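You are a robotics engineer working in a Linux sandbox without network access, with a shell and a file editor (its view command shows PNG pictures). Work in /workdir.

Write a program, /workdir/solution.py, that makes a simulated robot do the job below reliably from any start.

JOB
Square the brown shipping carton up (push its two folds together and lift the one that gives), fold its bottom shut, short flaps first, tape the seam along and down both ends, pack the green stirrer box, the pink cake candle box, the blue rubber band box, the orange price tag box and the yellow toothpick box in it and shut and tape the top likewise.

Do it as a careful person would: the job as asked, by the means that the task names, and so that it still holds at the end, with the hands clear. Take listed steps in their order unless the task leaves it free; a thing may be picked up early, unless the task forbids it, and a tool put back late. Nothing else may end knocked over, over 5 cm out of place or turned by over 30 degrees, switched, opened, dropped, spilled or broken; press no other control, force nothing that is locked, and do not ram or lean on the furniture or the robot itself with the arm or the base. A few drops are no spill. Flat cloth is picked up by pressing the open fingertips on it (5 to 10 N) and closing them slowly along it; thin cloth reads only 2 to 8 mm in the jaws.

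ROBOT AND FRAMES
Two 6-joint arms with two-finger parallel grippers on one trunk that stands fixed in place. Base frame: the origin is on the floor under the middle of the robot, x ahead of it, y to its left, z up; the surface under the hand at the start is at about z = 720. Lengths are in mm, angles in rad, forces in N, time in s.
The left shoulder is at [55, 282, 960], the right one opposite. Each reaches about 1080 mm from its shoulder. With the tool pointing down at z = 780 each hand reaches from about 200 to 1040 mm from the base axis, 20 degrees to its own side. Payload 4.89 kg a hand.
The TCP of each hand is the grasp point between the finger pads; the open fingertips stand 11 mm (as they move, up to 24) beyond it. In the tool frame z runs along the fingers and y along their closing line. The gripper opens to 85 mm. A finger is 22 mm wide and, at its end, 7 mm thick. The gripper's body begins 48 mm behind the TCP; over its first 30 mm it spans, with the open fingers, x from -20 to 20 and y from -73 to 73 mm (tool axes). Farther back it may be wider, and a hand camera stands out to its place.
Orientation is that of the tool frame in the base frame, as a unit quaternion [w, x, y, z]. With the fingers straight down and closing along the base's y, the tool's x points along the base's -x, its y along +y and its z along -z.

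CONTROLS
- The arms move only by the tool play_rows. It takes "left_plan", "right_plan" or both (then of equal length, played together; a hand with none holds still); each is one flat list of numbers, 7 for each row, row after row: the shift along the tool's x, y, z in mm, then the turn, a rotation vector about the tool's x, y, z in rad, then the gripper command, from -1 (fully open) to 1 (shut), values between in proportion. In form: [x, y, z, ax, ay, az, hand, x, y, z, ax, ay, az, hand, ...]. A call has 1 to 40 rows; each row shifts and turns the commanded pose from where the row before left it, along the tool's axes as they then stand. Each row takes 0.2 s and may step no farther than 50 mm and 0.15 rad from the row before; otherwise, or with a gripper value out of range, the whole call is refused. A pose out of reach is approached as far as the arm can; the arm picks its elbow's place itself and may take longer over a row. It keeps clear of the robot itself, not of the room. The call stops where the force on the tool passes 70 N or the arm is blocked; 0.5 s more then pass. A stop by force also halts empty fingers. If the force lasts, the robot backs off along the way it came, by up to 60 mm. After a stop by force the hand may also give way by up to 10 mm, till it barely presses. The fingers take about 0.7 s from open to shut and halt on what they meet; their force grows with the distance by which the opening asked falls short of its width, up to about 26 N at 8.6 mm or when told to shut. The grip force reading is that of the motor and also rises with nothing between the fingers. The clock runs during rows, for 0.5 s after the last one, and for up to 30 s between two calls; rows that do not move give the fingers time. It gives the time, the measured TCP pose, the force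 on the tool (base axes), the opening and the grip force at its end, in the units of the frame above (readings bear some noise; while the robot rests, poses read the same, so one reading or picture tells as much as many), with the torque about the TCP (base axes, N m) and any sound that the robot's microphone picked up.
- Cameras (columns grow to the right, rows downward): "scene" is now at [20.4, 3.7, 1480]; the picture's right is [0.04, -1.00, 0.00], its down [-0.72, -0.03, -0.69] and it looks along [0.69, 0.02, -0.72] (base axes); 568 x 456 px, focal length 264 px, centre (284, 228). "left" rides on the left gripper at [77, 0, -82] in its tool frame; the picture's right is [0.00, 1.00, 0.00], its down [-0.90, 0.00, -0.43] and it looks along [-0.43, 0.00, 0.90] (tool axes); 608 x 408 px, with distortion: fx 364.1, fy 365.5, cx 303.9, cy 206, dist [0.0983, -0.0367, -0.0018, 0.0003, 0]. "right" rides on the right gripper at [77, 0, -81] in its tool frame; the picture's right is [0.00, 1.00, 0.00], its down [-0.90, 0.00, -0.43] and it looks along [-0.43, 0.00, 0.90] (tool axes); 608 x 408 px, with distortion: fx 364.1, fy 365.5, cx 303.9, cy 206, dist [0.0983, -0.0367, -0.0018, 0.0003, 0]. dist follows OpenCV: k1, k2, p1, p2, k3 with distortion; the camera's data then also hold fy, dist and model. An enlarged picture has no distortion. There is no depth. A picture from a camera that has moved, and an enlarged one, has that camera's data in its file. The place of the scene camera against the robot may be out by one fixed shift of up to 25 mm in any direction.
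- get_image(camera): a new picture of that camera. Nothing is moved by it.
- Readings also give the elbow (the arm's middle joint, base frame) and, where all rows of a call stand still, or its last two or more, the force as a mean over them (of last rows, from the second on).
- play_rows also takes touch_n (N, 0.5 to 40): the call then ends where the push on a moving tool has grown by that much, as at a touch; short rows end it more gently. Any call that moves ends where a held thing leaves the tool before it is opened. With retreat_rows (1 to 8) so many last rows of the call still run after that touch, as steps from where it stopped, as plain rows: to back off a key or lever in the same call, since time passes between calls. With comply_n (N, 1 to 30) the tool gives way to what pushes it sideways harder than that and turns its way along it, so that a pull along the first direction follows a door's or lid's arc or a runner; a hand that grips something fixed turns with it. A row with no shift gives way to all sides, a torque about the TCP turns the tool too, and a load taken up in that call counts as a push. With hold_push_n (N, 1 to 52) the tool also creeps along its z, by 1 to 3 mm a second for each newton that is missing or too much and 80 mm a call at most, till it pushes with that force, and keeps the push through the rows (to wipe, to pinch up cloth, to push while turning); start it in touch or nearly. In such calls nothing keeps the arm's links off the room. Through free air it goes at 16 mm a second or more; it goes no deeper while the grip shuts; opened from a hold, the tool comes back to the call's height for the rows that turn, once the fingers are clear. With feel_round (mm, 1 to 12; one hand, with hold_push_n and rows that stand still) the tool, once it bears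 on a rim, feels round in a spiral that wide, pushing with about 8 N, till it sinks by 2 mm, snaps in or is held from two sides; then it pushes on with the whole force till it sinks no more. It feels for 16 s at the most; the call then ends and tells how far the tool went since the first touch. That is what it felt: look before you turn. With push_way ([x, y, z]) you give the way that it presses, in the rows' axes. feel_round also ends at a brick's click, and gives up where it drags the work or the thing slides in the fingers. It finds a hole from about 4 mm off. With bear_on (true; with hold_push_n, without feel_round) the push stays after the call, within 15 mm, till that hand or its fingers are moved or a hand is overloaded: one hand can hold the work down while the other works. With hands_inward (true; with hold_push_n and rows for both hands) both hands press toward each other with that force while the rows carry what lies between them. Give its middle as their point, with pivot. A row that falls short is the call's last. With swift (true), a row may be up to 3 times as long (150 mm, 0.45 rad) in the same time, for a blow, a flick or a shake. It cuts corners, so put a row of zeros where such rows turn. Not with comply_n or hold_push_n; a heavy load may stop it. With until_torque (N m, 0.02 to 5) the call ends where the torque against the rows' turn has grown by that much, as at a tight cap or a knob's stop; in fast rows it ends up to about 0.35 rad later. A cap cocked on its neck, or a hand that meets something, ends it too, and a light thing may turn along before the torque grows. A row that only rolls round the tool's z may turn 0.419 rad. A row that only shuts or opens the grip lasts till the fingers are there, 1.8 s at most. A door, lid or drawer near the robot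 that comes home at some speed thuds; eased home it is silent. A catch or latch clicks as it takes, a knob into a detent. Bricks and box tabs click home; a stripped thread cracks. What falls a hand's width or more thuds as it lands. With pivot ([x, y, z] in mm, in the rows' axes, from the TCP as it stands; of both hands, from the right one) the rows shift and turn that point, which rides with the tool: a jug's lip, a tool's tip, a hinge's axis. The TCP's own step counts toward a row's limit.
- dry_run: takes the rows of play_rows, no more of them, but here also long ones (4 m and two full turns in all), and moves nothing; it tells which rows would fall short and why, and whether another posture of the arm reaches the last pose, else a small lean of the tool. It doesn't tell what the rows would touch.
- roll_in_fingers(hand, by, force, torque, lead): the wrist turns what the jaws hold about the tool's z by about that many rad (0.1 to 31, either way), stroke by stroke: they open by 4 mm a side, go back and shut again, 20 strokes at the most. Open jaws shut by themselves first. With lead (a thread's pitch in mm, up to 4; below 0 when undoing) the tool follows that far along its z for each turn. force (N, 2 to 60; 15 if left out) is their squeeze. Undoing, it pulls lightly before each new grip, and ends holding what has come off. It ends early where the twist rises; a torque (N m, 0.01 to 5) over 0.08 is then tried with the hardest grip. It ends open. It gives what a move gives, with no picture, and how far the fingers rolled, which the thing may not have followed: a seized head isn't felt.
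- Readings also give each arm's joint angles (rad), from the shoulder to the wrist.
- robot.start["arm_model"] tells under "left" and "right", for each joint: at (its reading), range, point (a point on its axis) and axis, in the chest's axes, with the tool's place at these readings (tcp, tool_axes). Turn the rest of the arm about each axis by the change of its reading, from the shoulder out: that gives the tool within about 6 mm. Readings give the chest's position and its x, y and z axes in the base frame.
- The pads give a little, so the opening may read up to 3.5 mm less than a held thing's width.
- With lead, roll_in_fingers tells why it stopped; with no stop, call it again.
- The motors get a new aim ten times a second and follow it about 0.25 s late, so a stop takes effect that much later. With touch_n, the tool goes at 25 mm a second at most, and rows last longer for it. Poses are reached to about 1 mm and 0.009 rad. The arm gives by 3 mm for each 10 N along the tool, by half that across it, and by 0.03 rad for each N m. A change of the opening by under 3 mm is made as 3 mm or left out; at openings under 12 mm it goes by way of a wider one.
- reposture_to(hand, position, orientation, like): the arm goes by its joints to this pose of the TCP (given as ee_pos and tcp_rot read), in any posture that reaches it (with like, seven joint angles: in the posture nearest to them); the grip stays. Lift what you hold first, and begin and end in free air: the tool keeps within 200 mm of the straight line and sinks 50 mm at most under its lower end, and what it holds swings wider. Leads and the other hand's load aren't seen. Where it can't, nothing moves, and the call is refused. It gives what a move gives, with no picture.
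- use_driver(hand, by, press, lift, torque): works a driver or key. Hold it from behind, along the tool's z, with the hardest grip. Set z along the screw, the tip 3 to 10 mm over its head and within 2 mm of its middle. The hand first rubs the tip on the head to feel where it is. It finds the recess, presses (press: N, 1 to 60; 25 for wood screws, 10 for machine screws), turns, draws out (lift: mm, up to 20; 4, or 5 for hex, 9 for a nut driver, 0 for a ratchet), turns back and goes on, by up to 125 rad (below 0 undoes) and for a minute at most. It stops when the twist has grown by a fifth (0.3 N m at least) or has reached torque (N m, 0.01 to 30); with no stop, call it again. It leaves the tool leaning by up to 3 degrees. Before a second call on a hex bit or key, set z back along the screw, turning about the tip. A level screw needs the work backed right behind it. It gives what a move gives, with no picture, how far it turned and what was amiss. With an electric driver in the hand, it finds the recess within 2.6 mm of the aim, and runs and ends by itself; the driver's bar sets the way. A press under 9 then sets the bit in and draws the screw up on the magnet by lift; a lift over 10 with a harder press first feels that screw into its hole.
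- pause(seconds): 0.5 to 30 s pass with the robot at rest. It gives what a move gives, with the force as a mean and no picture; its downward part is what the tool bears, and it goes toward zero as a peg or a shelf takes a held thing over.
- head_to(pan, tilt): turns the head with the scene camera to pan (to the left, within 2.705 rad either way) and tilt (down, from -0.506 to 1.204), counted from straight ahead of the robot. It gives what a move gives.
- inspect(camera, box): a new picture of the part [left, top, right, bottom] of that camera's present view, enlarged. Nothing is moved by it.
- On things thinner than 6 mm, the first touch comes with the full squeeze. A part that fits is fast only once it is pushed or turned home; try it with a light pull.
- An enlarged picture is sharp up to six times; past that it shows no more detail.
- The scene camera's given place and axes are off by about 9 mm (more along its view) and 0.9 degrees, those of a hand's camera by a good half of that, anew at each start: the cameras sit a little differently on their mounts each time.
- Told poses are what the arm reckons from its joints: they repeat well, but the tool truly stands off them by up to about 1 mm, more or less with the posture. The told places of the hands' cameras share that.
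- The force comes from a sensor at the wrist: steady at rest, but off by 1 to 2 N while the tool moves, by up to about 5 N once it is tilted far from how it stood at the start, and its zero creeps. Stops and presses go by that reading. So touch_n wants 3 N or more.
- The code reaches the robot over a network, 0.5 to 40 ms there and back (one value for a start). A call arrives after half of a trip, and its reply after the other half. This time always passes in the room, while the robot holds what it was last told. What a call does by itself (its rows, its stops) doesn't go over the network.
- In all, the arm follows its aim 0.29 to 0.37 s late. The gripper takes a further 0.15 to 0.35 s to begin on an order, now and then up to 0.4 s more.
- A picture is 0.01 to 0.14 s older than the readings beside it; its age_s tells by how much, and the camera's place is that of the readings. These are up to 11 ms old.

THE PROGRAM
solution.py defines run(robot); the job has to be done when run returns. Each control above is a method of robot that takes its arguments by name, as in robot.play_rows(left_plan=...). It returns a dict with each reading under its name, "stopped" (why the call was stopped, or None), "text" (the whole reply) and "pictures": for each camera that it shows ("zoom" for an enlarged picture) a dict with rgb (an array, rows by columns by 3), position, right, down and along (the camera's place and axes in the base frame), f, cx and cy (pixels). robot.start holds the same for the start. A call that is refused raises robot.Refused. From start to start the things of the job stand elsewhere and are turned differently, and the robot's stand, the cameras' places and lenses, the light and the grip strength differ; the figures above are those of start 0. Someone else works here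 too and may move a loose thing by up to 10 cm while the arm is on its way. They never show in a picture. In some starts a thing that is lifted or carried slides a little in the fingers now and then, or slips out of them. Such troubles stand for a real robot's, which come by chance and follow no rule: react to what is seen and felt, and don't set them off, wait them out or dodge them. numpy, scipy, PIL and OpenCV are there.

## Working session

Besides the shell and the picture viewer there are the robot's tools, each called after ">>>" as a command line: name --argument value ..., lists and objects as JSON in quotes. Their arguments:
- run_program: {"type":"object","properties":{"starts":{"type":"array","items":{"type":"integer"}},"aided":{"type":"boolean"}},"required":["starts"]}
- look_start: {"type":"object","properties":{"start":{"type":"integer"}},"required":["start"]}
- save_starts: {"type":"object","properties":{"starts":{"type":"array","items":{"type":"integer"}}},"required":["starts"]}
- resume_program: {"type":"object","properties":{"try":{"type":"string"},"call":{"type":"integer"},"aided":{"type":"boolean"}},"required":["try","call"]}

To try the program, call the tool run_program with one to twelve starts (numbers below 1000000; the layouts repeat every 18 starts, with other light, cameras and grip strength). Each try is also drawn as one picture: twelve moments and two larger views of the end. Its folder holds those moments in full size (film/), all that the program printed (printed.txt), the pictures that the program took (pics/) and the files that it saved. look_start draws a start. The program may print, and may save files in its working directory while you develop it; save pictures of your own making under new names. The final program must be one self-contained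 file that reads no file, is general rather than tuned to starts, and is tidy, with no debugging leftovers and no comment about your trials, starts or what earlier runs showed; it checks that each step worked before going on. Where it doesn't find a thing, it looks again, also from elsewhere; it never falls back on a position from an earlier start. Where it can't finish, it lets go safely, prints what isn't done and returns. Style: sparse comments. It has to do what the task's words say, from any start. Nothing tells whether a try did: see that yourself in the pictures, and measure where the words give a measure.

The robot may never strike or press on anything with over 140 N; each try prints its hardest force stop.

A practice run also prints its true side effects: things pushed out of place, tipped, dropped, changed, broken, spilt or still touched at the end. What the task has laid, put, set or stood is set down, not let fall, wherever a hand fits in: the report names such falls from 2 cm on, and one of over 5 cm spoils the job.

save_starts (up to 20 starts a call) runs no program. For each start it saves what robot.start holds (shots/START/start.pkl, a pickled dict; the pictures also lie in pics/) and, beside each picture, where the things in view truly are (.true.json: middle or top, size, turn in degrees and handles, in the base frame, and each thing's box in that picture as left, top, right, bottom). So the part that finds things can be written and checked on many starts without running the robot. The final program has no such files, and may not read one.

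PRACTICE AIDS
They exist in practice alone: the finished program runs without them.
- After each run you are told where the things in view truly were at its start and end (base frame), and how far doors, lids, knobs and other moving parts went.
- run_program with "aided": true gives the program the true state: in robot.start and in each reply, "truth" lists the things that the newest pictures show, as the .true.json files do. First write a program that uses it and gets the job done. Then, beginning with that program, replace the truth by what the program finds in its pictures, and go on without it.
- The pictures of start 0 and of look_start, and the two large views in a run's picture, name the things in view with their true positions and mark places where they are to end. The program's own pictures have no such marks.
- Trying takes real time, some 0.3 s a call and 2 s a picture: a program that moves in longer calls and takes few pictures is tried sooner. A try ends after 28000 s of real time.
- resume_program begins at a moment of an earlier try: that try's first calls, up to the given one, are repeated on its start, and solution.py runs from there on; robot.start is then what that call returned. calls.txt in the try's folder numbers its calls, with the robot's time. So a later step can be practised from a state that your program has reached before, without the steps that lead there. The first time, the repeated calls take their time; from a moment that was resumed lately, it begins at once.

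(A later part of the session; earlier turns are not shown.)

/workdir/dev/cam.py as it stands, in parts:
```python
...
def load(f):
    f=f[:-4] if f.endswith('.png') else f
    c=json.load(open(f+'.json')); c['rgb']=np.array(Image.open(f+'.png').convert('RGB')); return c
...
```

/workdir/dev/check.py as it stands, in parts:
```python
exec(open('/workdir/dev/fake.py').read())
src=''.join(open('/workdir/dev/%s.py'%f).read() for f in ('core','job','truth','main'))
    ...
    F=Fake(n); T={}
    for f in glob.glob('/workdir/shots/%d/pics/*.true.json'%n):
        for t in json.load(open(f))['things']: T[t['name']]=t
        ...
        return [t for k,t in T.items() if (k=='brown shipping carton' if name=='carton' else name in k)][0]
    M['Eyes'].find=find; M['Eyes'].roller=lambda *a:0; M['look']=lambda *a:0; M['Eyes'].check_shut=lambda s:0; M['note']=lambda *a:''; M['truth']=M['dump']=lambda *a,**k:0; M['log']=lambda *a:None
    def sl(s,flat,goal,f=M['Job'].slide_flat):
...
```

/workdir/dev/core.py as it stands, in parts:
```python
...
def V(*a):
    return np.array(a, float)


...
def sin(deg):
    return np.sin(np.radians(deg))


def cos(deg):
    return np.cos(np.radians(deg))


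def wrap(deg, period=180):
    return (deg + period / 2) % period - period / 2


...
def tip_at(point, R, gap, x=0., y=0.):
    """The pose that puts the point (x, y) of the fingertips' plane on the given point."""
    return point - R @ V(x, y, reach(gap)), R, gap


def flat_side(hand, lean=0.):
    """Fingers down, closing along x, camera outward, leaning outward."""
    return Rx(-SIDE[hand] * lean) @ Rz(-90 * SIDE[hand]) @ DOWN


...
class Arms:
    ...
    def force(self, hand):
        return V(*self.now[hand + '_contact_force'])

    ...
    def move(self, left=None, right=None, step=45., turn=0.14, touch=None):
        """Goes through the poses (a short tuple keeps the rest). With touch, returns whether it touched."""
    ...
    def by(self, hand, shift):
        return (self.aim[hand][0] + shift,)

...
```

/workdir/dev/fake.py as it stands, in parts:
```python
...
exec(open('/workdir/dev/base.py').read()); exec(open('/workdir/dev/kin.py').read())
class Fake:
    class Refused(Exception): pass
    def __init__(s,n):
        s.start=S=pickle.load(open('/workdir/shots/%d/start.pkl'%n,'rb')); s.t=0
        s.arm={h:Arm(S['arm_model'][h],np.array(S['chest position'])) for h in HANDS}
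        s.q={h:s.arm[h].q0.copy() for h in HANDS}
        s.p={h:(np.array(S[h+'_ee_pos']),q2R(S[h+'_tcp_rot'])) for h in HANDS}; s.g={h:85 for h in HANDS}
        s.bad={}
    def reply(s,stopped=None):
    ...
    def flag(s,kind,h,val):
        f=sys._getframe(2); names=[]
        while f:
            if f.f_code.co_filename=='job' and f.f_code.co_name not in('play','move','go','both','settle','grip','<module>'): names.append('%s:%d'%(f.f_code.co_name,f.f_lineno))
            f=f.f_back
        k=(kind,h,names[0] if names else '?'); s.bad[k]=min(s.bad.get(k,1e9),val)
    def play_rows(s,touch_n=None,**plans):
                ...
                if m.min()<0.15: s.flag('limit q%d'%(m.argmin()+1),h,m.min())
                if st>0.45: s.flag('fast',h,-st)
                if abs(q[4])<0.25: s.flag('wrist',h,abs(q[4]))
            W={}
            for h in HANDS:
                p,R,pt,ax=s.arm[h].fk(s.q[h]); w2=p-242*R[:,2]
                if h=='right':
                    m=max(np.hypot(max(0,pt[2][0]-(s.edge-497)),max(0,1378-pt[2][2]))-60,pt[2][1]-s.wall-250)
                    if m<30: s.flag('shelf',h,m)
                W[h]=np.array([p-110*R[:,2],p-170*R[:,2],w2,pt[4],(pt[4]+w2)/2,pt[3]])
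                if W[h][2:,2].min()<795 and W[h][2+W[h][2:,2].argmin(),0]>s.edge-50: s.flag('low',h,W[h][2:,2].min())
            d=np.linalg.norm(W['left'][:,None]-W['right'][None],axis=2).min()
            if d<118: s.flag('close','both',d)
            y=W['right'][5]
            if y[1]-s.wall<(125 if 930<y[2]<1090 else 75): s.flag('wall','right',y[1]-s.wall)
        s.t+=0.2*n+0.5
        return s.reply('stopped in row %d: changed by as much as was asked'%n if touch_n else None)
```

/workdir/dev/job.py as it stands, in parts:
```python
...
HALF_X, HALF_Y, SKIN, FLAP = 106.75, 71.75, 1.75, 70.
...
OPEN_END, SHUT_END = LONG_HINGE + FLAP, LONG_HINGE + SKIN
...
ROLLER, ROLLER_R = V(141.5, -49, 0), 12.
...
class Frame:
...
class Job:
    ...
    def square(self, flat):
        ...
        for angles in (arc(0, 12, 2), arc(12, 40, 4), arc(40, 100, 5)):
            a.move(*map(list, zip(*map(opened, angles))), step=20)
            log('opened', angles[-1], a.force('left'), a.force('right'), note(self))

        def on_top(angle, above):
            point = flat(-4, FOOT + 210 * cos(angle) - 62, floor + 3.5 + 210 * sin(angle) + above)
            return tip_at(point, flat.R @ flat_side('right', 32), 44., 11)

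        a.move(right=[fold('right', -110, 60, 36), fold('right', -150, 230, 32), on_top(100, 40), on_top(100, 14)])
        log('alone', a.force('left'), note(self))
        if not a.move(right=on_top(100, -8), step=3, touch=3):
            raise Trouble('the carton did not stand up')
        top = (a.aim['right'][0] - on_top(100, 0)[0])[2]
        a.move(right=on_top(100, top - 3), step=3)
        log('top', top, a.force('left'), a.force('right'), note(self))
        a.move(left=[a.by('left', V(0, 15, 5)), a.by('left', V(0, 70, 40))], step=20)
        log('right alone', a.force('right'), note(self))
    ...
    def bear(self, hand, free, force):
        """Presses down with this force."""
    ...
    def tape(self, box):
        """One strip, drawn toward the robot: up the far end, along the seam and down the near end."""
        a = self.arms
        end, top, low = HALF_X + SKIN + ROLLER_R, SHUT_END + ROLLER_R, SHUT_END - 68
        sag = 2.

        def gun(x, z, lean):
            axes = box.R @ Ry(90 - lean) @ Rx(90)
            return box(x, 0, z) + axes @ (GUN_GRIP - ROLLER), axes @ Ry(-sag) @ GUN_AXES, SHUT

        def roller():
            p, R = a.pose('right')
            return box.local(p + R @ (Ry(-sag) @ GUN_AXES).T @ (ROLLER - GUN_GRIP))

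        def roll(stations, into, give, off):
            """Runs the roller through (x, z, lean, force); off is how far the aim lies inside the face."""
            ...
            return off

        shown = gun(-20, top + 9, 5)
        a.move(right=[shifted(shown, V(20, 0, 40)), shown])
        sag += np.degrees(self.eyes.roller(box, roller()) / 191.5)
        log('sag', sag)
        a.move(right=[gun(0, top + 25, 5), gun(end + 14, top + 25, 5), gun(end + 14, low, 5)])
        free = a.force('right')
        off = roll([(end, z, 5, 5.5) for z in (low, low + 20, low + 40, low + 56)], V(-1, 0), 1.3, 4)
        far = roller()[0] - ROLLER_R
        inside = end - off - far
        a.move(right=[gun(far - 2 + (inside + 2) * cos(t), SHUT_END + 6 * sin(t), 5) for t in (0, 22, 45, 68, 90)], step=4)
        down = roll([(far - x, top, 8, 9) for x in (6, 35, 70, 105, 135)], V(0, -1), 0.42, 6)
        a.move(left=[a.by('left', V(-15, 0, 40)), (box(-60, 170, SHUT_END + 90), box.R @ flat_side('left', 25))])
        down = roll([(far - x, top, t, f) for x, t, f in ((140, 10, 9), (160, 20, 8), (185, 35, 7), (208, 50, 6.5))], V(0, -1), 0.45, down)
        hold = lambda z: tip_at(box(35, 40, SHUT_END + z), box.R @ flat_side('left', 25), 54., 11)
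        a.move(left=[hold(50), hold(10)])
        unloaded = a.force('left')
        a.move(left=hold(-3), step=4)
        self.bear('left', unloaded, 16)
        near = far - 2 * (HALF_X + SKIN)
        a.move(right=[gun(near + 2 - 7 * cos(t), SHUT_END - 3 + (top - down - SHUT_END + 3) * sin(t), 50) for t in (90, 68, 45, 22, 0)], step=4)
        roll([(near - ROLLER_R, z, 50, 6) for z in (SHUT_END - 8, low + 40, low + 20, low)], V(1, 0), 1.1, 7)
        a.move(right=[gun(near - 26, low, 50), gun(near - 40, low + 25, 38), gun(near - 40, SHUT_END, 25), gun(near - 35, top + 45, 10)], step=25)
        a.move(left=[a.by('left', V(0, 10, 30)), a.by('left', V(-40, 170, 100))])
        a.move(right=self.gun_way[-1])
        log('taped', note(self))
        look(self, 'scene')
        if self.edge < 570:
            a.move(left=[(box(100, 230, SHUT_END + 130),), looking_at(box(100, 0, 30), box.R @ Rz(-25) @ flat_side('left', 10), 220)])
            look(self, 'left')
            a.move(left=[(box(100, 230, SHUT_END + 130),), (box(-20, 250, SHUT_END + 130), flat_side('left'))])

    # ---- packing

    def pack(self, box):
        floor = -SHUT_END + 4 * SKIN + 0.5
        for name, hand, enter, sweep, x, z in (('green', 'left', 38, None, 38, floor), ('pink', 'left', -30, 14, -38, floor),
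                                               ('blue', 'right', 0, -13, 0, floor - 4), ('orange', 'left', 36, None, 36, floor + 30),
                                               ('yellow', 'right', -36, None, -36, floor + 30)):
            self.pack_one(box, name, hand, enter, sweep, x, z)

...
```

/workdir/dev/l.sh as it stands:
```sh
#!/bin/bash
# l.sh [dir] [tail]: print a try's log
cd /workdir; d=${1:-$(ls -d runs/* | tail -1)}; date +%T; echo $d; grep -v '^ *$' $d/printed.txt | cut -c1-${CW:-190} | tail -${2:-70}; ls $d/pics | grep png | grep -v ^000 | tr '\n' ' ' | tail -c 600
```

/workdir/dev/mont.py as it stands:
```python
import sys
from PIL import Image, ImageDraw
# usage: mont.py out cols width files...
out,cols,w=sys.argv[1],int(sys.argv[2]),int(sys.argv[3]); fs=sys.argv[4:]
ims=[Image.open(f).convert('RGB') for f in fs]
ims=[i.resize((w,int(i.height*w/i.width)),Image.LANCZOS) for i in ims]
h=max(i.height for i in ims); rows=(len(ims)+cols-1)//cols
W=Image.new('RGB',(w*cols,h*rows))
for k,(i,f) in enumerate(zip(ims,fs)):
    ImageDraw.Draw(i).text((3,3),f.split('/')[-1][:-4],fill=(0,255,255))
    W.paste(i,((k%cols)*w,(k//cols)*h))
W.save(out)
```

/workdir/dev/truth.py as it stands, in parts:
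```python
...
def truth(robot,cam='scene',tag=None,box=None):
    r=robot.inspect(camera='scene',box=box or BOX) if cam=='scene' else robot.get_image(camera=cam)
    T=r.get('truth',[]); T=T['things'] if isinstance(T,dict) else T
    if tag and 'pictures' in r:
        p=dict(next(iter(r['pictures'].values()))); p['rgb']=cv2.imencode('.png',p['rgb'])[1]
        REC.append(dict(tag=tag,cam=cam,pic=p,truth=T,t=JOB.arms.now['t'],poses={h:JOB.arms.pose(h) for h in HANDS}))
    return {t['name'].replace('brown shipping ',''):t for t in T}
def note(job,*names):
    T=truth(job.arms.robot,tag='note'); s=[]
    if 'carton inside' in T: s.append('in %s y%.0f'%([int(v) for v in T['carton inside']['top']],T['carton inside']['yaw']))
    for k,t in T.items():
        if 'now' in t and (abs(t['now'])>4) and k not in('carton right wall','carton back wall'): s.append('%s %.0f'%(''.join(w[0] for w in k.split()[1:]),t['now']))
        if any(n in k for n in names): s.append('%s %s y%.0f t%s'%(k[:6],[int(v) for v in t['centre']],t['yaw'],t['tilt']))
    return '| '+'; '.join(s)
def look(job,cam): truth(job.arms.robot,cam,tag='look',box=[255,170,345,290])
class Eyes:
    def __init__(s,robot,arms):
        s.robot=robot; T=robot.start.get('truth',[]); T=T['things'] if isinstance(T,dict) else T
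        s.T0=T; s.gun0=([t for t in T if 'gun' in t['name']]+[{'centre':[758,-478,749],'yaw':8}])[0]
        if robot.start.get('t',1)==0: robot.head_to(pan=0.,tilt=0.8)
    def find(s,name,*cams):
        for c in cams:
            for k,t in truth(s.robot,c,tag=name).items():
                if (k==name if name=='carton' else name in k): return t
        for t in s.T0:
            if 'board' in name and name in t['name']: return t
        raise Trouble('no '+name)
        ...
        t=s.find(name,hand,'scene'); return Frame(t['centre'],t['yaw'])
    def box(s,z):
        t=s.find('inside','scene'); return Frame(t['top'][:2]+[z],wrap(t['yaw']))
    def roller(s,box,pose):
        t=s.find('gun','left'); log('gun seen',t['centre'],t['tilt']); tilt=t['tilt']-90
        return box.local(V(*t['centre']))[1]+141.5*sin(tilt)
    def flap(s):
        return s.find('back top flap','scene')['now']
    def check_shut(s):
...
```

>>> resume_program --try "019_start0" --call 101 --aided true

```text
start 0: the program ran to its end; ended at 245 s after 73 calls; force stops 0; side effects: none; picture: runs/023_start0/film.png
truly, at the start (base frame, mm): brown shipping carton middle [739.0, 10.0, 722.0], turned -96.0 degrees; green stirrer box middle [625.0, 222.0, 747.0], turned -92.0 degrees; brown shipping carton inside top [695.0, 14.0, 793.0], turned -96.0 degrees; pink cake candle box middle [710.0, 222.0, 745.0], turned -86.0 degrees; blue rubber band box middle [755.0, -306.0, 749.0], turned -96.0 degrees; orange price tag box middle [792.0, 222.0, 746.0], turned -93.0 degrees; yellow toothpick box middle [665.0, -302.0, 747.0], turned -90.0 degrees; long goods board middle [750.0, 222.0, 730.0], turned -90.0 degrees; short goods board middle [713.0, -304.0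, 726.0], turned -93.0 degrees; brown shipping carton right bottom flap middle [640.0, -156.0, 724.0], turned to -0.0 degrees (shut 90.0, open 0.0); brown shipping carton back wall middle [726.0, -129.0, 731.0], turned to 178.0 degrees (shut 90.0, open 0.0); brown shipping carton back bottom flap middle [640.0, -121.0, 731.0], turned to 0.0 degrees (shut 90.0, open 0.0); rubber ball middle [875.0, 222.0, 754.0], turned -90.0 degrees; brown shipping carton back top flap middle [812.0, -138.0, 731.0], turned to 0.0 degrees (shut 90.0, open 0.0); brown shipping carton left bottom flap middle [661.0, 53.0, 728.0], turned to 0.0 degrees (shut 90.0, open 0.0); brown shipping carton left wall middle [743.0, 45.0, 728.0], turned to 2.0 degrees (shut 90.0, open 0.0)
truly, at the end (base frame, mm): brown shipping carton middle [690.0, 21.0, 772.0], turned -1.0 degrees; green stirrer box middle [625.0, 222.0, 747.0], turned -92.0 degrees; pink cake candle box middle [710.0, 222.0, 745.0], turned -86.0 degrees; blue rubber band box middle [756.0, -306.0, 749.0], turned -96.0 degrees; orange price tag box middle [792.0, 222.0, 746.0], turned -93.0 degrees; yellow toothpick box middle [666.0, -302.0, 747.0], turned -90.0 degrees; brown shipping carton front top flap middle [690.0, 20.0, 859.0], turned to 1.4 degrees (shut 90.0, open 0.0); brown shipping carton back top flap middle [693.0, -122.0, 859.0], turned to 0.8 degrees (shut 90.0, open 0.0); short goods board middle [714.0, -304.0, 726.0], turned -93.0 degrees; brown shipping carton back wall middle [693.0, -123.0, 772.0], turned to 92.7 degrees (shut 90.0, open 0.0); brown shipping carton left top flap middle [585.0, -49.0, 855.0], turned to 0.0 degrees (shut 90.0, open 0.0); long goods board middle [750.0, 222.0, 730.0],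 turned -90.0 degrees; brown shipping carton right top flap middle [798.0, -53.0, 855.0], turned to 0.1 degrees (shut 90.0, open 0.0); brown shipping carton left wall middle [585.0, -49.0, 772.0], turned to 87.3 degrees (shut 90.0, open 0.0); rubber ball middle [875.0, 222.0, 754.0], turned -90.0 degrees; brown shipping carton front bottom flap middle [689.0, -15.0, 722.0], turned to 90.3 degrees (shut 90.0, open 0.0)
truly, parts that move: brown shipping carton right bottom flap turns from 90 (shut) to 0 (open) degrees: -0 at the start, -0 to 90 on the way, 89.9 at the end; brown shipping carton back wall turns from 90 (shut) to 0 (open) degrees: 178 at the start, 92.7 to 178 on the way, 92.7 at the end; brown shipping carton back bottom flap turns from 90 (shut) to 0 (open) degrees: 0 at the start, 0 to 90.3 on the way, 90.2 at the end; brown shipping carton back top flap turns from 90 (shut) to 0 (open) degrees: 0 at the start, 0 to 2.7 on the way, 0.8 at the end; brown shipping carton left bottom flap turns from 90 (shut) to 0 (open) degrees: 0 at the start, 0 to 90 on the way, 89.9 at the end; brown shipping carton left wall turns from 90 (shut) to 0 (open) degrees: 2 at the start, 2 to 87.3 on the way, 87.3 at the end; brown shipping carton right wall turns from 90 (shut) to 0 (open) degrees: 87.2 at the start, 87.2 to 87.3 on the way, 87.3 at the end; brown shipping carton front bottom flap turns from 90 (shut) to 0 (open) degrees: 86.4 at the start, 86.4 to 90.3 on the way, 90.3 at the end
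```

```bash
cd /workdir && dev/l.sh "" 110
```

```text
18:34:02
runs/023_start0
142 bear [-0.4  1.8 15.4] | in [695, -54, 886] y178; rbf 90; bbf 90; fbf 90; lbf 90
143 gun seen [711.0, -51.0, 1059.0] 92
143 sag 4.541611820657105
146   roll 120 -15 off 4.0 push 1.1 gap 22.0 [120.5  -0.9 -16.4] [-0.3  2.5 16.2]
147   roll 120 -15 off 9.2 push 3.7 gap 22.0 [118.9  -0.9 -15.5] [-1.5  2.2 16.5]
148   roll 120 -15 off 11.6 push 5.8 gap 22.0 [118.6  -1.2 -15.7] [-2.1  2.3 16. ]
149   roll 120 5 off 11.2 push 5.5 gap 22.0 [117.7  -1.4   4. ] [-3.5  2.6 16.7]
150   roll 120 25 off 11.2 push 5.2 gap 22.0 [117.8  -1.7  23.8] [-3.7  2.4 16.3]
152   roll 120 41 off 11.6 push 5.1 gap 22.0 [117.5  -1.4  39.9] [-4.4  2.8 16.3]
155   roll 100 65 off 6.0 push 5.2 gap 22.0 [109.5  -0.3  62.1] [-2.2  2.4 16.3]
156   roll 100 65 off 7.6 push 8.1 gap 22.0 [109.3  -0.7  62.1] [-2.2  2.1 16.2]
158   roll 71 65 off 8.0 push 15.1 gap 22.0 [73.3  0.  64.6] [-1.   2.1 15.3]
159   roll 36 65 off 6.3 push 12.3 gap 22.0 [38.   0.2 64.9] [-0.9  2.4 15.6]
161   roll 1 65 off 4.9 push 10.4 gap 22.0 [ 2.9  0.7 64.7] [-1.6  2.2 15.9]
163   roll -29 65 off 4.3 push 11.1 gap 22.0 [-27.2   0.2  64.8] [-1.5  2.6 15.8]
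168   roll -34 65 off 3.4 push 7.5 gap 22.0 [-32.2   0.3  64.9] [-0.3 -0.1  0. ]
169   roll -34 65 off 4.1 push 7.9 gap 22.0 [-32.1  -0.1  64.9] [-0.4 -0.2  0. ]
171   roll -54 65 off 4.6 push 9.3 gap 22.0 [-49.5   0.2  65. ] [-0.2  0.  -0.1]
174   roll -79 65 off 4.0 push 6.7 gap 22.0 [-74.8  -0.6  65.3] [0.  0.  0.1]
177   roll -102 65 off 4.2 push 5.6 gap 22.0 [-98.4  -1.   65.2] [ 0.1 -0.3 -0.4]
185   roll -123 45 off 7.0 push 6.0 gap 23.6 [-110.1    1.9   59.8] [-0.9 -0.5 14.5]
186   roll -123 25 off 7.0 push 1.4 gap 30.0 [-107.9    1.2   37.8] [-1.5 -1.3 16.9]
188   roll -123 5 off 11.4 push 1.3 gap 34.8 [-103.8   -0.4   16.7] [-1.2 -1.1 16.7]
189   roll -123 -15 off 15.8 push 2.5 gap 38.0 [-99.3  -0.3  -3.1] [-1.3 -1.1 16.8]
196 taped | in [695, -51, 886] y178; fbf 90; rbf 90; bbf 90; lw 87
208 gun down [-0.1 -0.1  0.4]
221 squeeze [-2.5  9.6 -1.6] [  0.3 -10.2  -1.2]
224 turned [-1.7  7.9 -1.6] [ 0.5 -7.  -0.3]
228 tumbled | rbf 90; bbf 90; fbf 90; lbf 90
233 squeeze [-4.4 12.2 -0.7] [  2.2 -10.2   1.2]
236 turned [-1.9  9.7 -0.1] [ 2.8 -8.1 -1.5]
242 tumbled | fbf 90; bbf 90; lw 87
Traceback (most recent call last):
  File "solution.py", line 620, in run
    box=e.box(720+SHUT_END)
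  File "solution.py", line 597, in box
    t=s.find('inside','scene'); return Frame(t['top'][:2]+[z],wrap(t['yaw']))
  File "solution.py", line 586, in find
    raise Trouble('no '+name)
<run_path>.Trouble: no inside
128_zoom.png 129_zoom.png 131_left.png 173_zoom.png 174_zoom.png 176_left.png 184_zoom.png 192_zoom.png 202_zoom.png 205_zoom.png 206_zoom.png 
```

```bash
cd /workdir && python3 dev/mont.py /tmp/m.png 4 400 runs/023_start0/pics/{131_left,174_zoom,176_left,184_zoom,192_zoom,202_zoom,205_zoom}.png runs/023_start0/film/11*
```

```text
(no output)
```

View /tmp/m.png

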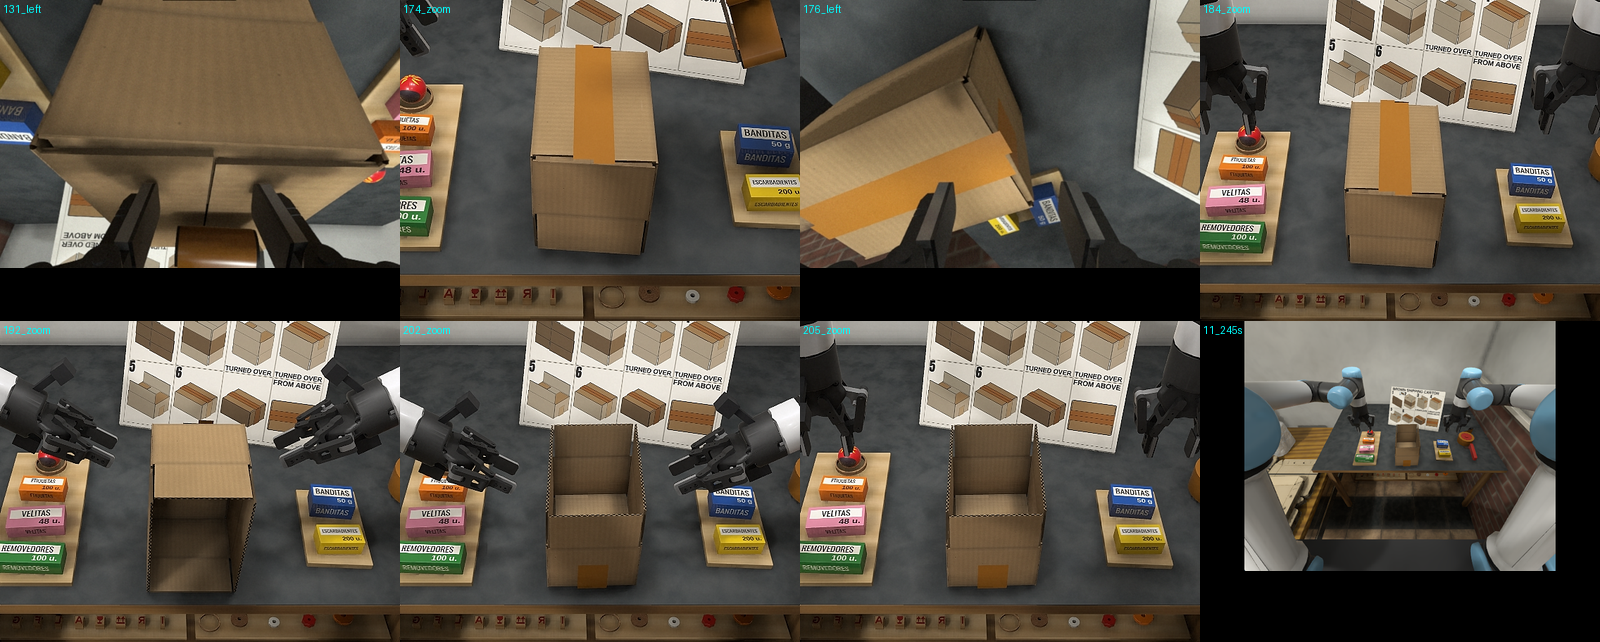

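```bash
cd /workdir && python3 - <<'E'
s=open('dev/job.py').read()
s=s.replace("SHUT_END + ROLLER_R, SHUT_END - 68","SHUT_END + ROLLER_R, SHUT_END - 58")
i=s.index("        off = roll([(end, z, 5, 5.5)"); j=s.index("        a.move(left=[a.by('left', V(0, 10, 30))")
s=s[:i]+'''        off = roll([(end, z, 5, 5.5) for z in (low, low + 18, low + 36, low + 50)], V(-1, 0), 1.4, 7)
        far = roller()[0] - ROLLER_R + 2.5
        inside = end - off - far
        a.move(right=[gun(far - 8 + (inside + 8) * cos(t), SHUT_END + 6 * sin(t), 5) for t in (0, 22, 45, 68, 90)], step=4)
        down = roll([(far - x, top, 8, 9) for x in (16, 45, 75, 105, 135)], V(0, -1), 0.42, 5)
        a.move(left=[a.by('left', V(-15, 0, 40)), (box(-60, 170, SHUT_END + 90), box.R @ flat_side('left', 25))])
        down = roll([(far - x, top, t, f) for x, t, f in ((145, 12, 8.5), (165, 24, 8), (185, 36, 7), (205, 48, 6.5))], V(0, -1), 0.45, down)
        hold = lambda z: tip_at(box(35, 40, SHUT_END + z), box.R @ flat_side('left', 25), 54., 11)
        a.move(left=[hold(50), hold(10)])
        unloaded = a.force('left')
        a.move(left=hold(-3), step=4)
        self.bear('left', unloaded, 16)
        near = far - 2 * (HALF_X + SKIN)
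        a.move(right=[gun(near - 10, top - down, 48), gun(near - 20, top - down - 2, 48), gun(near - 20, SHUT_END - 6, 48)], step=5)
        free = a.force('right')
        roll([(near - ROLLER_R, z, 48, 5.5) for z in (SHUT_END - 7, low + 36, low + 18, low)], V(1, 0), 1.1, 4)
        a.move(right=[gun(near - 26, low, 48), gun(near - 38, low + 12, 36), gun(near - 38, SHUT_END - 10, 22), gun(near - 35, top + 45, 5)], step=25)
'''+s[j:]
i=s.index("        if self.edge < 570:"); j=s.index("    # ---- packing")
s=s[:i]+"\n"+s[j:]
open('dev/job.py','w').write(s)
t=open('dev/truth.py').read()
i=t.index("    def box(s,z):"); j=t.index("    def roller(")
t=t[:i]+"""    def box(s,z):
        T=truth(s.robot,tag='box')
        if 'carton inside' in T: t=T['carton inside']; return Frame(t['top'][:2]+[z],wrap(t['yaw']))
        t=T['carton']; f=Frame(t['centre'][:2]+[z],wrap(t['yaw'])); o=f(0,-71.75)
        if 'carton back wall' in T: o[:2]=(f.o[:2]+T['carton back wall']['centre'][:2])/2
        return Frame(o,f.yaw)
"""+t[j:]
t=t.replace("    if 'carton inside' in T: s.append(","    if 'carton inside' not in T and 'carton' in T: s.append('fw %s y%.0f t%s'%([int(v) for v in T['carton']['centre']],T['carton']['yaw'],T['carton']['tilt']))\n    if 'carton inside' in T: s.append(")
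open('dev/truth.py','w').write(t)
c=open('dev/check.py').read()
c=c.replace("M['Eyes'].find=find;","M['Eyes'].find=find; M['Eyes'].box=lambda s,z:M['Frame'](find(s,'inside')['top']+[z],0);")
open('dev/check.py','w').write(c)
f=open('dev/fake.py').read()
f=f.replace("if m<30: s.flag('shelf',h,m)","if m<25: s.flag('shelf',h,m); s.el=(pt[2].astype(int),p.astype(int)); DEBUG and print(s.el,int(m))")
f=f.replace("class Fake:","import os; DEBUG=os.environ.get('DBG')\nclass Fake:")
open('dev/fake.py','w').write(f)
E
DBG=1 python3 dev/check.py 5 | cut -c1-200 | sed 's/array//g' | awk 'NR%3==1' | head -30
```

```text
(([ 139, -408, 1377]), ([ 608, -252, 1030])) 19
(([ 161, -408, 1372]), ([ 647, -258, 1135])) 19
(([ 169, -408, 1370]), ([ 655, -261, 1108])) 19
(([ 177, -408, 1368]), ([ 648, -263, 1016])) 19
(([ 152, -426, 1374]), ([ 605, -236,  964])) 1
(([ 185, -403, 1365]), ([ 625, -115,  991])) 24
(([ 120, -404, 1380]), ([ 603,  -52, 1089])) 23
(([ 103, -406, 1382]), ([ 584,  -52, 1086])) 21
(([  88, -408, 1384]), ([ 564,  -52, 1081])) 19
(([  76, -410, 1384]), ([ 545,  -52, 1077])) 17
(([  68, -411, 1384]), ([ 526,  -52, 1071])) 16
(([  64, -411, 1385]), ([ 508,  -52, 1064])) 16
(([  64, -411, 1385]), ([ 490,  -52, 1056])) 16
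(([  67, -411, 1384]), ([ 478,  -52, 1051])) 16
(([  67, -411, 1384]), ([ 478,  -52, 1051])) 16
(([  67, -411, 1384]), ([ 478,  -52, 1051])) 16
(([  63, -412, 1385]), ([ 474,  -52, 1051])) 15
(([  52, -414, 1385]), ([ 460,  -52, 1051])) 13
(([  45, -416, 1384]), ([ 449,  -52, 1050])) 11
(([  52, -414, 1385]), ([ 446,  -52, 1042])) 13
(([  67, -411, 1384]), ([ 458,  -52, 1037])) 16
(([  86, -406, 1384]), ([ 458,  -52, 1022])) 21
(([  57, -413, 1385]), ([ 462,  -52, 1020])) 14
(([  43, -415, 1384]), ([ 507,  -52, 1072])) 12
(([  75, -410, 1384]), ([ 552,  -52, 1126])) 17
(([  92, -408, 1383]), ([ 567,  -52, 1144])) 19
(([  92, -408, 1383]), ([ 567,  -52, 1144])) 19
(([ 167, -412, 1371]), ([ 669, -116, 1142])) 15
(([  90, -408, 1383]), ([ 522,  -52, 1022])) 19
(([ 113, -405, 1381]), ([ 567,  -52, 1075])) 22
```

```bash
cd /workdir && sed -i "s/a.move(right=\[fold('right', -110, 60, 36), fold('right', -150, 230, 32)/a.move(right=[fold('right', -112, 60, 30), fold('right', -120, 240, 22)/" dev/job.py && sed -i 's/if m<25: s.flag/if m<10: s.flag/' dev/fake.py && python3 dev/check.py 0 5 9 15 13 | cut -c1-300; tail -32 solution.py | head -8
```

```text
== 0 edge 551 t 392: tape:505 shelf r 9.62
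== 5 edge 601 t 394: 
== 9 edge 651 t 394: tape:490 stretch r 0.328
== 15 edge 548 t 394: tape:508 limit q3 r 0.132
== 13 edge 651 t 394: tape:490 stretch r 0.343
    try:
        a.move(left=(V(660,300,1170),DOWN,OPEN),right=(V(660,-260,1170),DOWN,OPEN))
        truth(robot,tag='wide',box=[150,110,450,330])
        t=e.find('long goods','scene','left'); j.long=Frame(t['centre'],t['yaw']+90)
        t=e.find('short goods','scene','right'); j.short=Frame(t['centre'],t['yaw']+90)
        j.edge=j.long.o[0]-199; j.lane=max(-118,(j.long.o[1]-75+j.short.o[1]+55)/2)
        a.move(left=looking_at(j.long(0,-60),DOWN,380),right=looking_at(j.short(20,40),DOWN,380))
        for h in HANDS: truth(robot,h,tag='v1')
```

>>> run_program --starts '[0,9,15]' --aided true

```text
start 0: the program ran to its end; ended at 3 s after 6 calls; force stops 0; side effects: none; picture: runs/024_start0/film.png
truly, at the start (base frame, mm): brown shipping carton middle [739.0, 10.0, 722.0], turned -96.0 degrees; green stirrer box middle [625.0, 222.0, 747.0], turned -92.0 degrees; brown shipping carton inside top [695.0, 14.0, 793.0], turned -96.0 degrees; pink cake candle box middle [710.0, 222.0, 745.0], turned -86.0 degrees; blue rubber band box middle [755.0, -306.0, 749.0], turned -96.0 degrees; orange price tag box middle [792.0, 222.0, 746.0], turned -93.0 degrees; yellow toothpick box middle [665.0, -302.0, 747.0], turned -90.0 degrees; long goods board middle [750.0, 222.0, 730.0], turned -90.0 degrees; short goods board middle [713.0, -304.0, 726.0], turned -93.0 degrees; brown shipping carton right bottom flap middle [640.0, -156.0, 724.0], turned to -0.0 degrees (shut 90.0, open 0.0); brown shipping carton back wall middle [726.0, -129.0, 731.0], turned to 178.0 degrees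 (shut 90.0, open 0.0); brown shipping carton back bottom flap middle [640.0, -121.0, 731.0], turned to 0.0 degrees (shut 90.0, open 0.0); rubber ball middle [875.0, 222.0, 754.0], turned -90.0 degrees; brown shipping carton back top flap middle [812.0, -138.0, 731.0], turned to 0.0 degrees (shut 90.0, open 0.0); brown shipping carton left bottom flap middle [661.0, 53.0, 728.0], turned to 0.0 degrees (shut 90.0, open 0.0); brown shipping carton left wall middle [743.0, 45.0, 728.0], turned to 2.0 degrees (shut 90.0, open 0.0)
truly, at the end (base frame, mm): brown shipping carton middle [739.0, 10.0, 722.0], turned -96.0 degrees; green stirrer box middle [625.0, 222.0, 747.0], turned -92.0 degrees; brown shipping carton inside top [695.0, 14.0, 793.0], turned -96.0 degrees; pink cake candle box middle [710.0, 222.0, 745.0], turned -86.0 degrees; blue rubber band box middle [755.0, -306.0, 749.0], turned -96.0 degrees; orange price tag box middle [792.0, 222.0, 746.0], turned -93.0 degrees; yellow toothpick box middle [665.0, -302.0, 747.0], turned -90.0 degrees; short goods board middle [713.0, -304.0, 726.0], turned -93.0 degrees
truly, parts that move: brown shipping carton right bottom flap turns from 90 (shut) to 0 (open) degrees: -0 at the start, -0 to -0 on the way, -0 at the end; brown shipping carton back wall turns from 90 (shut) to 0 (open) degrees: 178 at the start, 178 to 178 on the way, 178 at the end; brown shipping carton back bottom flap turns from 90 (shut) to 0 (open) degrees: 0 at the start, 0 to 0 on the way, 0 at the end; brown shipping carton back top flap turns from 90 (shut) to 0 (open) degrees: 0 at the start, 0 to 0 on the way, 0 at the end; brown shipping carton left bottom flap turns from 90 (shut) to 0 (open) degrees: 0 at the start, 0 to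 0 on the way, 0 at the end; brown shipping carton left wall turns from 90 (shut) to 0 (open) degrees: 2 at the start, 2 to 2 on the way, 2 at the end

start 9: the program ran to its end; ended at 3 s after 6 calls; force stops 0; side effects: none; picture: runs/024_start9/film.png
truly, at the start (base frame, mm): brown shipping carton middle [774.0, 13.0, 722.0], turned -83.0 degrees; green stirrer box middle [713.0, 224.0, 747.0], turned -96.0 degrees; brown shipping carton inside top [730.0, 7.0, 793.0], turned -83.0 degrees; pink cake candle box middle [810.0, 222.0, 745.0], turned -86.0 degrees; blue rubber band box middle [827.0, -320.0, 749.0], turned -97.0 degrees; orange price tag box middle [897.0, 172.0, 746.0], turned 52.0 degrees; yellow toothpick box middle [737.0, -314.0, 747.0], turned -91.0 degrees; brown shipping carton left bottom flap middle [688.0, 37.0, 728.0], turned to 0.0 degrees (shut 90.0, open 0.0); brown shipping carton front bottom flap middle [689.0, 2.0, 722.0], turned to 0.0 degrees (shut 90.0, open 0.0); brown shipping carton left wall middle [770.0, 48.0, 728.0], turned to 2.0 degrees (shut 90.0, open 0.0); brown shipping carton back bottom flap middle [706.0, -137.0, 731.0], turned to 0.0 degrees (shut 90.0, open 0.0); long goods board middle [850.0, 222.0, 730.0], turned -90.0 degrees; short goods board middle [785.0, -317.0, 726.0], turned -94.0 degrees; brown shipping carton left top flap middle [852.0, 58.0, 728.0], turned to 0.0 degrees (shut 90.0, open 0.0); brown shipping carton back wall middle [792.0, -126.0, 731.0], turned to 178.0 degrees (shut 90.0, open 0.0); brown shipping carton front top flap middle [860.0, 24.0, 722.0], turned to 0.0 degrees (shut 90.0, open 0.0)
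truly, at the end (base frame, mm): brown shipping carton middle [774.0, 13.0, 722.0], turned -83.0 degrees; green stirrer box middle [713.0, 224.0, 747.0], turned -96.0 degrees; brown shipping carton inside top [730.0, 7.0, 793.0], turned -83.0 degrees; pink cake candle box middle [810.0, 222.0, 745.0], turned -86.0 degrees; blue rubber band box middle [827.0, -320.0, 749.0], turned -97.0 degrees; orange price tag box middle [897.0, 172.0, 746.0], turned 52.0 degrees; yellow toothpick box middle [737.0, -314.0, 747.0], turned -91.0 degrees
truly, parts that move: brown shipping carton left bottom flap turns from 90 (shut) to 0 (open) degrees: 0 at the start, 0 to 0 on the way, 0 at the end; brown shipping carton front bottom flap turns from 90 (shut) to 0 (open) degrees: 0 at the start, 0 to 0 on the way, 0 at the end; brown shipping carton left wall turns from 90 (shut) to 0 (open) degrees: 2 at the start, 2 to 2 on the way, 2 at the end; brown shipping carton back bottom flap turns from 90 (shut) to 0 (open) degrees: 0 at the start, 0 to 0 on the way, 0 at the end; brown shipping carton left top flap turns from 90 (shut) to 0 (open) degrees: 0 at the start, 0 to 0 on the way, 0 at the end; brown shipping carton back wall turns from 90 (shut) to 0 (open) degrees: 178 at the start, 178 to 178 on the way, 178 at the end; brown shipping carton front top flap turns from 90 (shut) to 0 (open) degrees: 0 at the start, 0 to 0 on the way, 0 at the end

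start 15: the program ran to its end; ended at 3 s after 6 calls; force stops 0; side effects: none; picture: runs/024_start15/film.png
truly, at the start (base frame, mm): brown shipping carton middle [762.0, -97.0, 722.0], turned -96.0 degrees; green stirrer box middle [609.0, 152.0, 747.0], turned -104.0 degrees; brown shipping carton inside top [718.0, -93.0, 793.0], turned -96.0 degrees; pink cake candle box middle [707.0, 113.0, 745.0], turned -88.0 degrees; blue rubber band box middle [745.0, -402.0, 749.0], turned -95.0 degrees; orange price tag box middle [789.0, 110.0, 746.0], turned -95.0 degrees; yellow toothpick box middle [655.0, -398.0, 747.0], turned -89.0 degrees; short goods board middle [703.0, -401.0, 726.0], turned -92.0 degrees; long goods board middle [747.0, 112.0, 730.0], turned -92.0 degrees; brown shipping carton left bottom flap middle [684.0, -54.0, 728.0], turned to 0.0 degrees (shut 90.0, open 0.0); brown shipping carton right bottom flap middle [663.0, -263.0, 724.0], turned to -0.0 degrees (shut 90.0, open 0.0); brown shipping carton back bottom flap middle [662.0, -228.0, 731.0], turned to 0.0 degrees (shut 90.0, open 0.0); brown shipping carton front bottom flap middle [677.0, -89.0, 722.0], turned to 0.0 degrees (shut 90.0, open 0.0); brown shipping carton right wall middle [745.0, -272.0, 724.0], turned to 2.0 degrees (shut 90.0, open 0.0); brown shipping carton back wall middle [748.0, -237.0, 731.0], turned to 178.0 degrees (shut 90.0, open 0.0); red tape gun middle [760.0, -573.0, 749.0], turned 10.0 degrees
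truly, at the end (base frame, mm): brown shipping carton middle [762.0, -97.0, 722.0], turned -96.0 degrees; green stirrer box middle [609.0, 152.0, 747.0], turned -104.0 degrees; brown shipping carton inside top [718.0, -93.0, 793.0], turned -96.0 degrees; pink cake candle box middle [707.0, 113.0, 745.0], turned -88.0 degrees; blue rubber band box middle [745.0, -402.0, 749.0], turned -95.0 degrees; orange price tag box middle [789.0, 110.0, 746.0], turned -95.0 degrees; yellow toothpick box middle [655.0, -398.0, 747.0], turned -89.0 degrees; brown shipping carton back bottom flap middle [662.0, -228.0, 731.0], turned to 0.0 degrees (shut 90.0, open 0.0); brown shipping carton right bottom flap middle [663.0, -263.0, 724.0], turned to -0.0 degrees (shut 90.0, open 0.0)
truly, parts that move: brown shipping carton left bottom flap turns from 90 (shut) to 0 (open) degrees: 0 at the start, 0 to 0 on the way, 0 at the end; brown shipping carton right bottom flap turns from 90 (shut) to 0 (open) degrees: -0 at the start, -0 to -0 on the way, -0 at the end; brown shipping carton back bottom flap turns from 90 (shut) to 0 (open) degrees: 0 at the start, 0 to 0 on the way, 0 at the end; brown shipping carton front bottom flap turns from 90 (shut) to 0 (open) degrees: 0 at the start, 0 to 0 on the way, 0 at the end; brown shipping carton right wall turns from 90 (shut) to 0 (open) degrees: 2 at the start, 2 to 2 on the way, 2 at the end; brown shipping carton back wall turns from 90 (shut) to 0 (open) degrees: 178 at the start, 178 to 178 on the way, 178 at the end
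```

```bash
cd /workdir && for s in 0 9 15; do grep -v '^ *$' runs/024_start$s/printed.txt | tail -4 | cut -c1-200; done; grep -n "T0" dev/truth.py; python3 - <<'E'
import pickle
for r in pickle.load(open('/workdir/runs/024_start0/rec.pkl','rb')): print(r['tag'],r['cam'],[t['name'] for t in r['truth']])
E
python3 dev/mont.py /tmp/m.png 3 500 runs/024_start{0,9,15}/pics/003_zoom.png
```

```text
    t=e.find('long goods','scene','left'); j.long=Frame(t['centre'],t['yaw']+90)
  File "solution.py", line 584, in find
    raise Trouble('no '+name)
<run_path>.Trouble: no long goods
    t=e.find('long goods','scene','left'); j.long=Frame(t['centre'],t['yaw']+90)
  File "solution.py", line 584, in find
    raise Trouble('no '+name)
<run_path>.Trouble: no long goods
    t=e.find('long goods','scene','left'); j.long=Frame(t['centre'],t['yaw']+90)
  File "solution.py", line 584, in find
    raise Trouble('no '+name)
<run_path>.Trouble: no long goods
28:        s.T0=T; s.gun0=([t for t in T if 'gun' in t['name']]+[{'centre':[758,-478,749],'yaw':8}])[0]
34:        for t in s.T0:
wide scene ['brown shipping carton', 'green stirrer box', 'brown shipping carton inside', 'pink cake candle box', 'blue rubber band box', 'orange price tag box', 'yellow toothpick box', 'short goods board']
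long goods scene ['brown shipping carton', 'green stirrer box', 'brown shipping carton inside', 'pink cake candle box', 'blue rubber band box', 'orange price tag box', 'yellow toothpick box', 'short goods board']
long goods left ['brown shipping carton', 'green stirrer box', 'brown shipping carton inside', 'pink cake candle box', 'blue rubber band box', 'orange price tag box', 'yellow toothpick box', 'short goods board']
note scene ['brown shipping carton', 'green stirrer box', 'brown shipping carton inside', 'pink cake candle box', 'blue rubber band box', 'orange price tag box', 'yellow toothpick box', 'short goods board']
```

View /tmp/m.png

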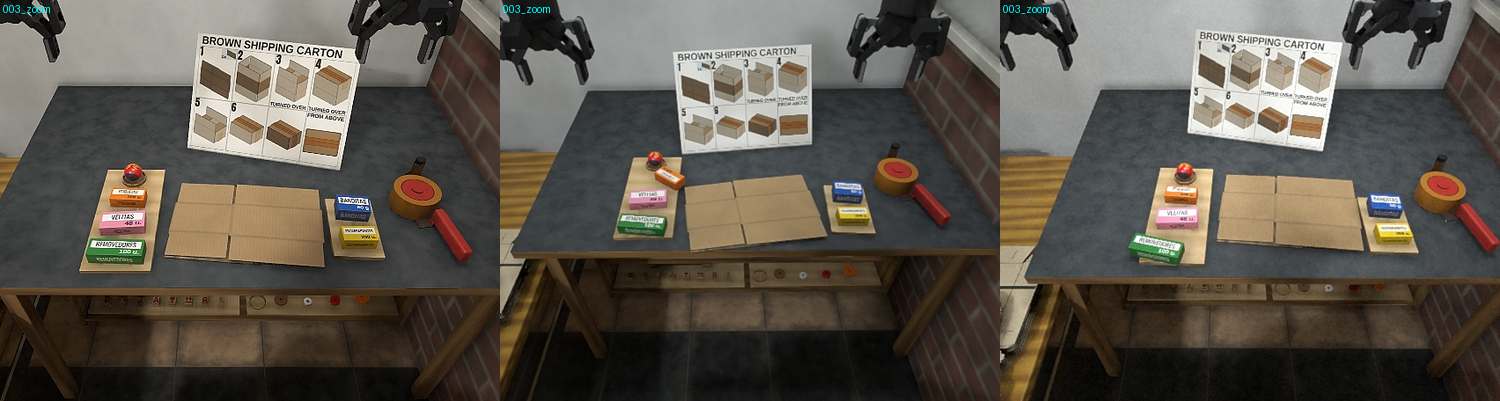

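```bash
cd /workdir && python3 - <<'E'
import json,glob
K=[]
for n in range(18):
    T={}
    for f in glob.glob('shots/%d/pics/*.true.json'%n):
        for t in json.load(open(f))['things']: T[t['name']]=t
    if n==0: T['red tape gun']={'centre':[758,-478,749],'yaw':8}
    K.append((T['brown shipping carton']['centre'][:2],[{'name':k,'centre':T[k]['centre'],'yaw':T[k]['yaw']} for k in ('long goods board','short goods board','red tape gun') if k in T]))
t=open('dev/truth.py').read()
t=t.replace("class Eyes:","KNOWN=%r\nclass Eyes:"%K)
t=t.replace("        s.T0=T; s.gun0=","""        c=[t['centre'][:2] for t in T if t['name']=='brown shipping carton']
        T=min(KNOWN,key=lambda k:np.linalg.norm(V(*k[0])-c[0]))[1] if c else []
        s.T0=T; s.gun0=""")
open('dev/truth.py','w').write(t)
E
python3 dev/check.py 0 4 15
```

```text
== 0 edge 551 t 392: tape:505 shelf r 9.62
== 4 edge 635 t 395: pack_one:539 stretch l 0.31
== 15 edge 548 t 394: tape:508 limit q3 r 0.132Traceback (most recent call last):
  File "<stdin>", line 8, in <module>
KeyError: 'brown shipping carton'
```

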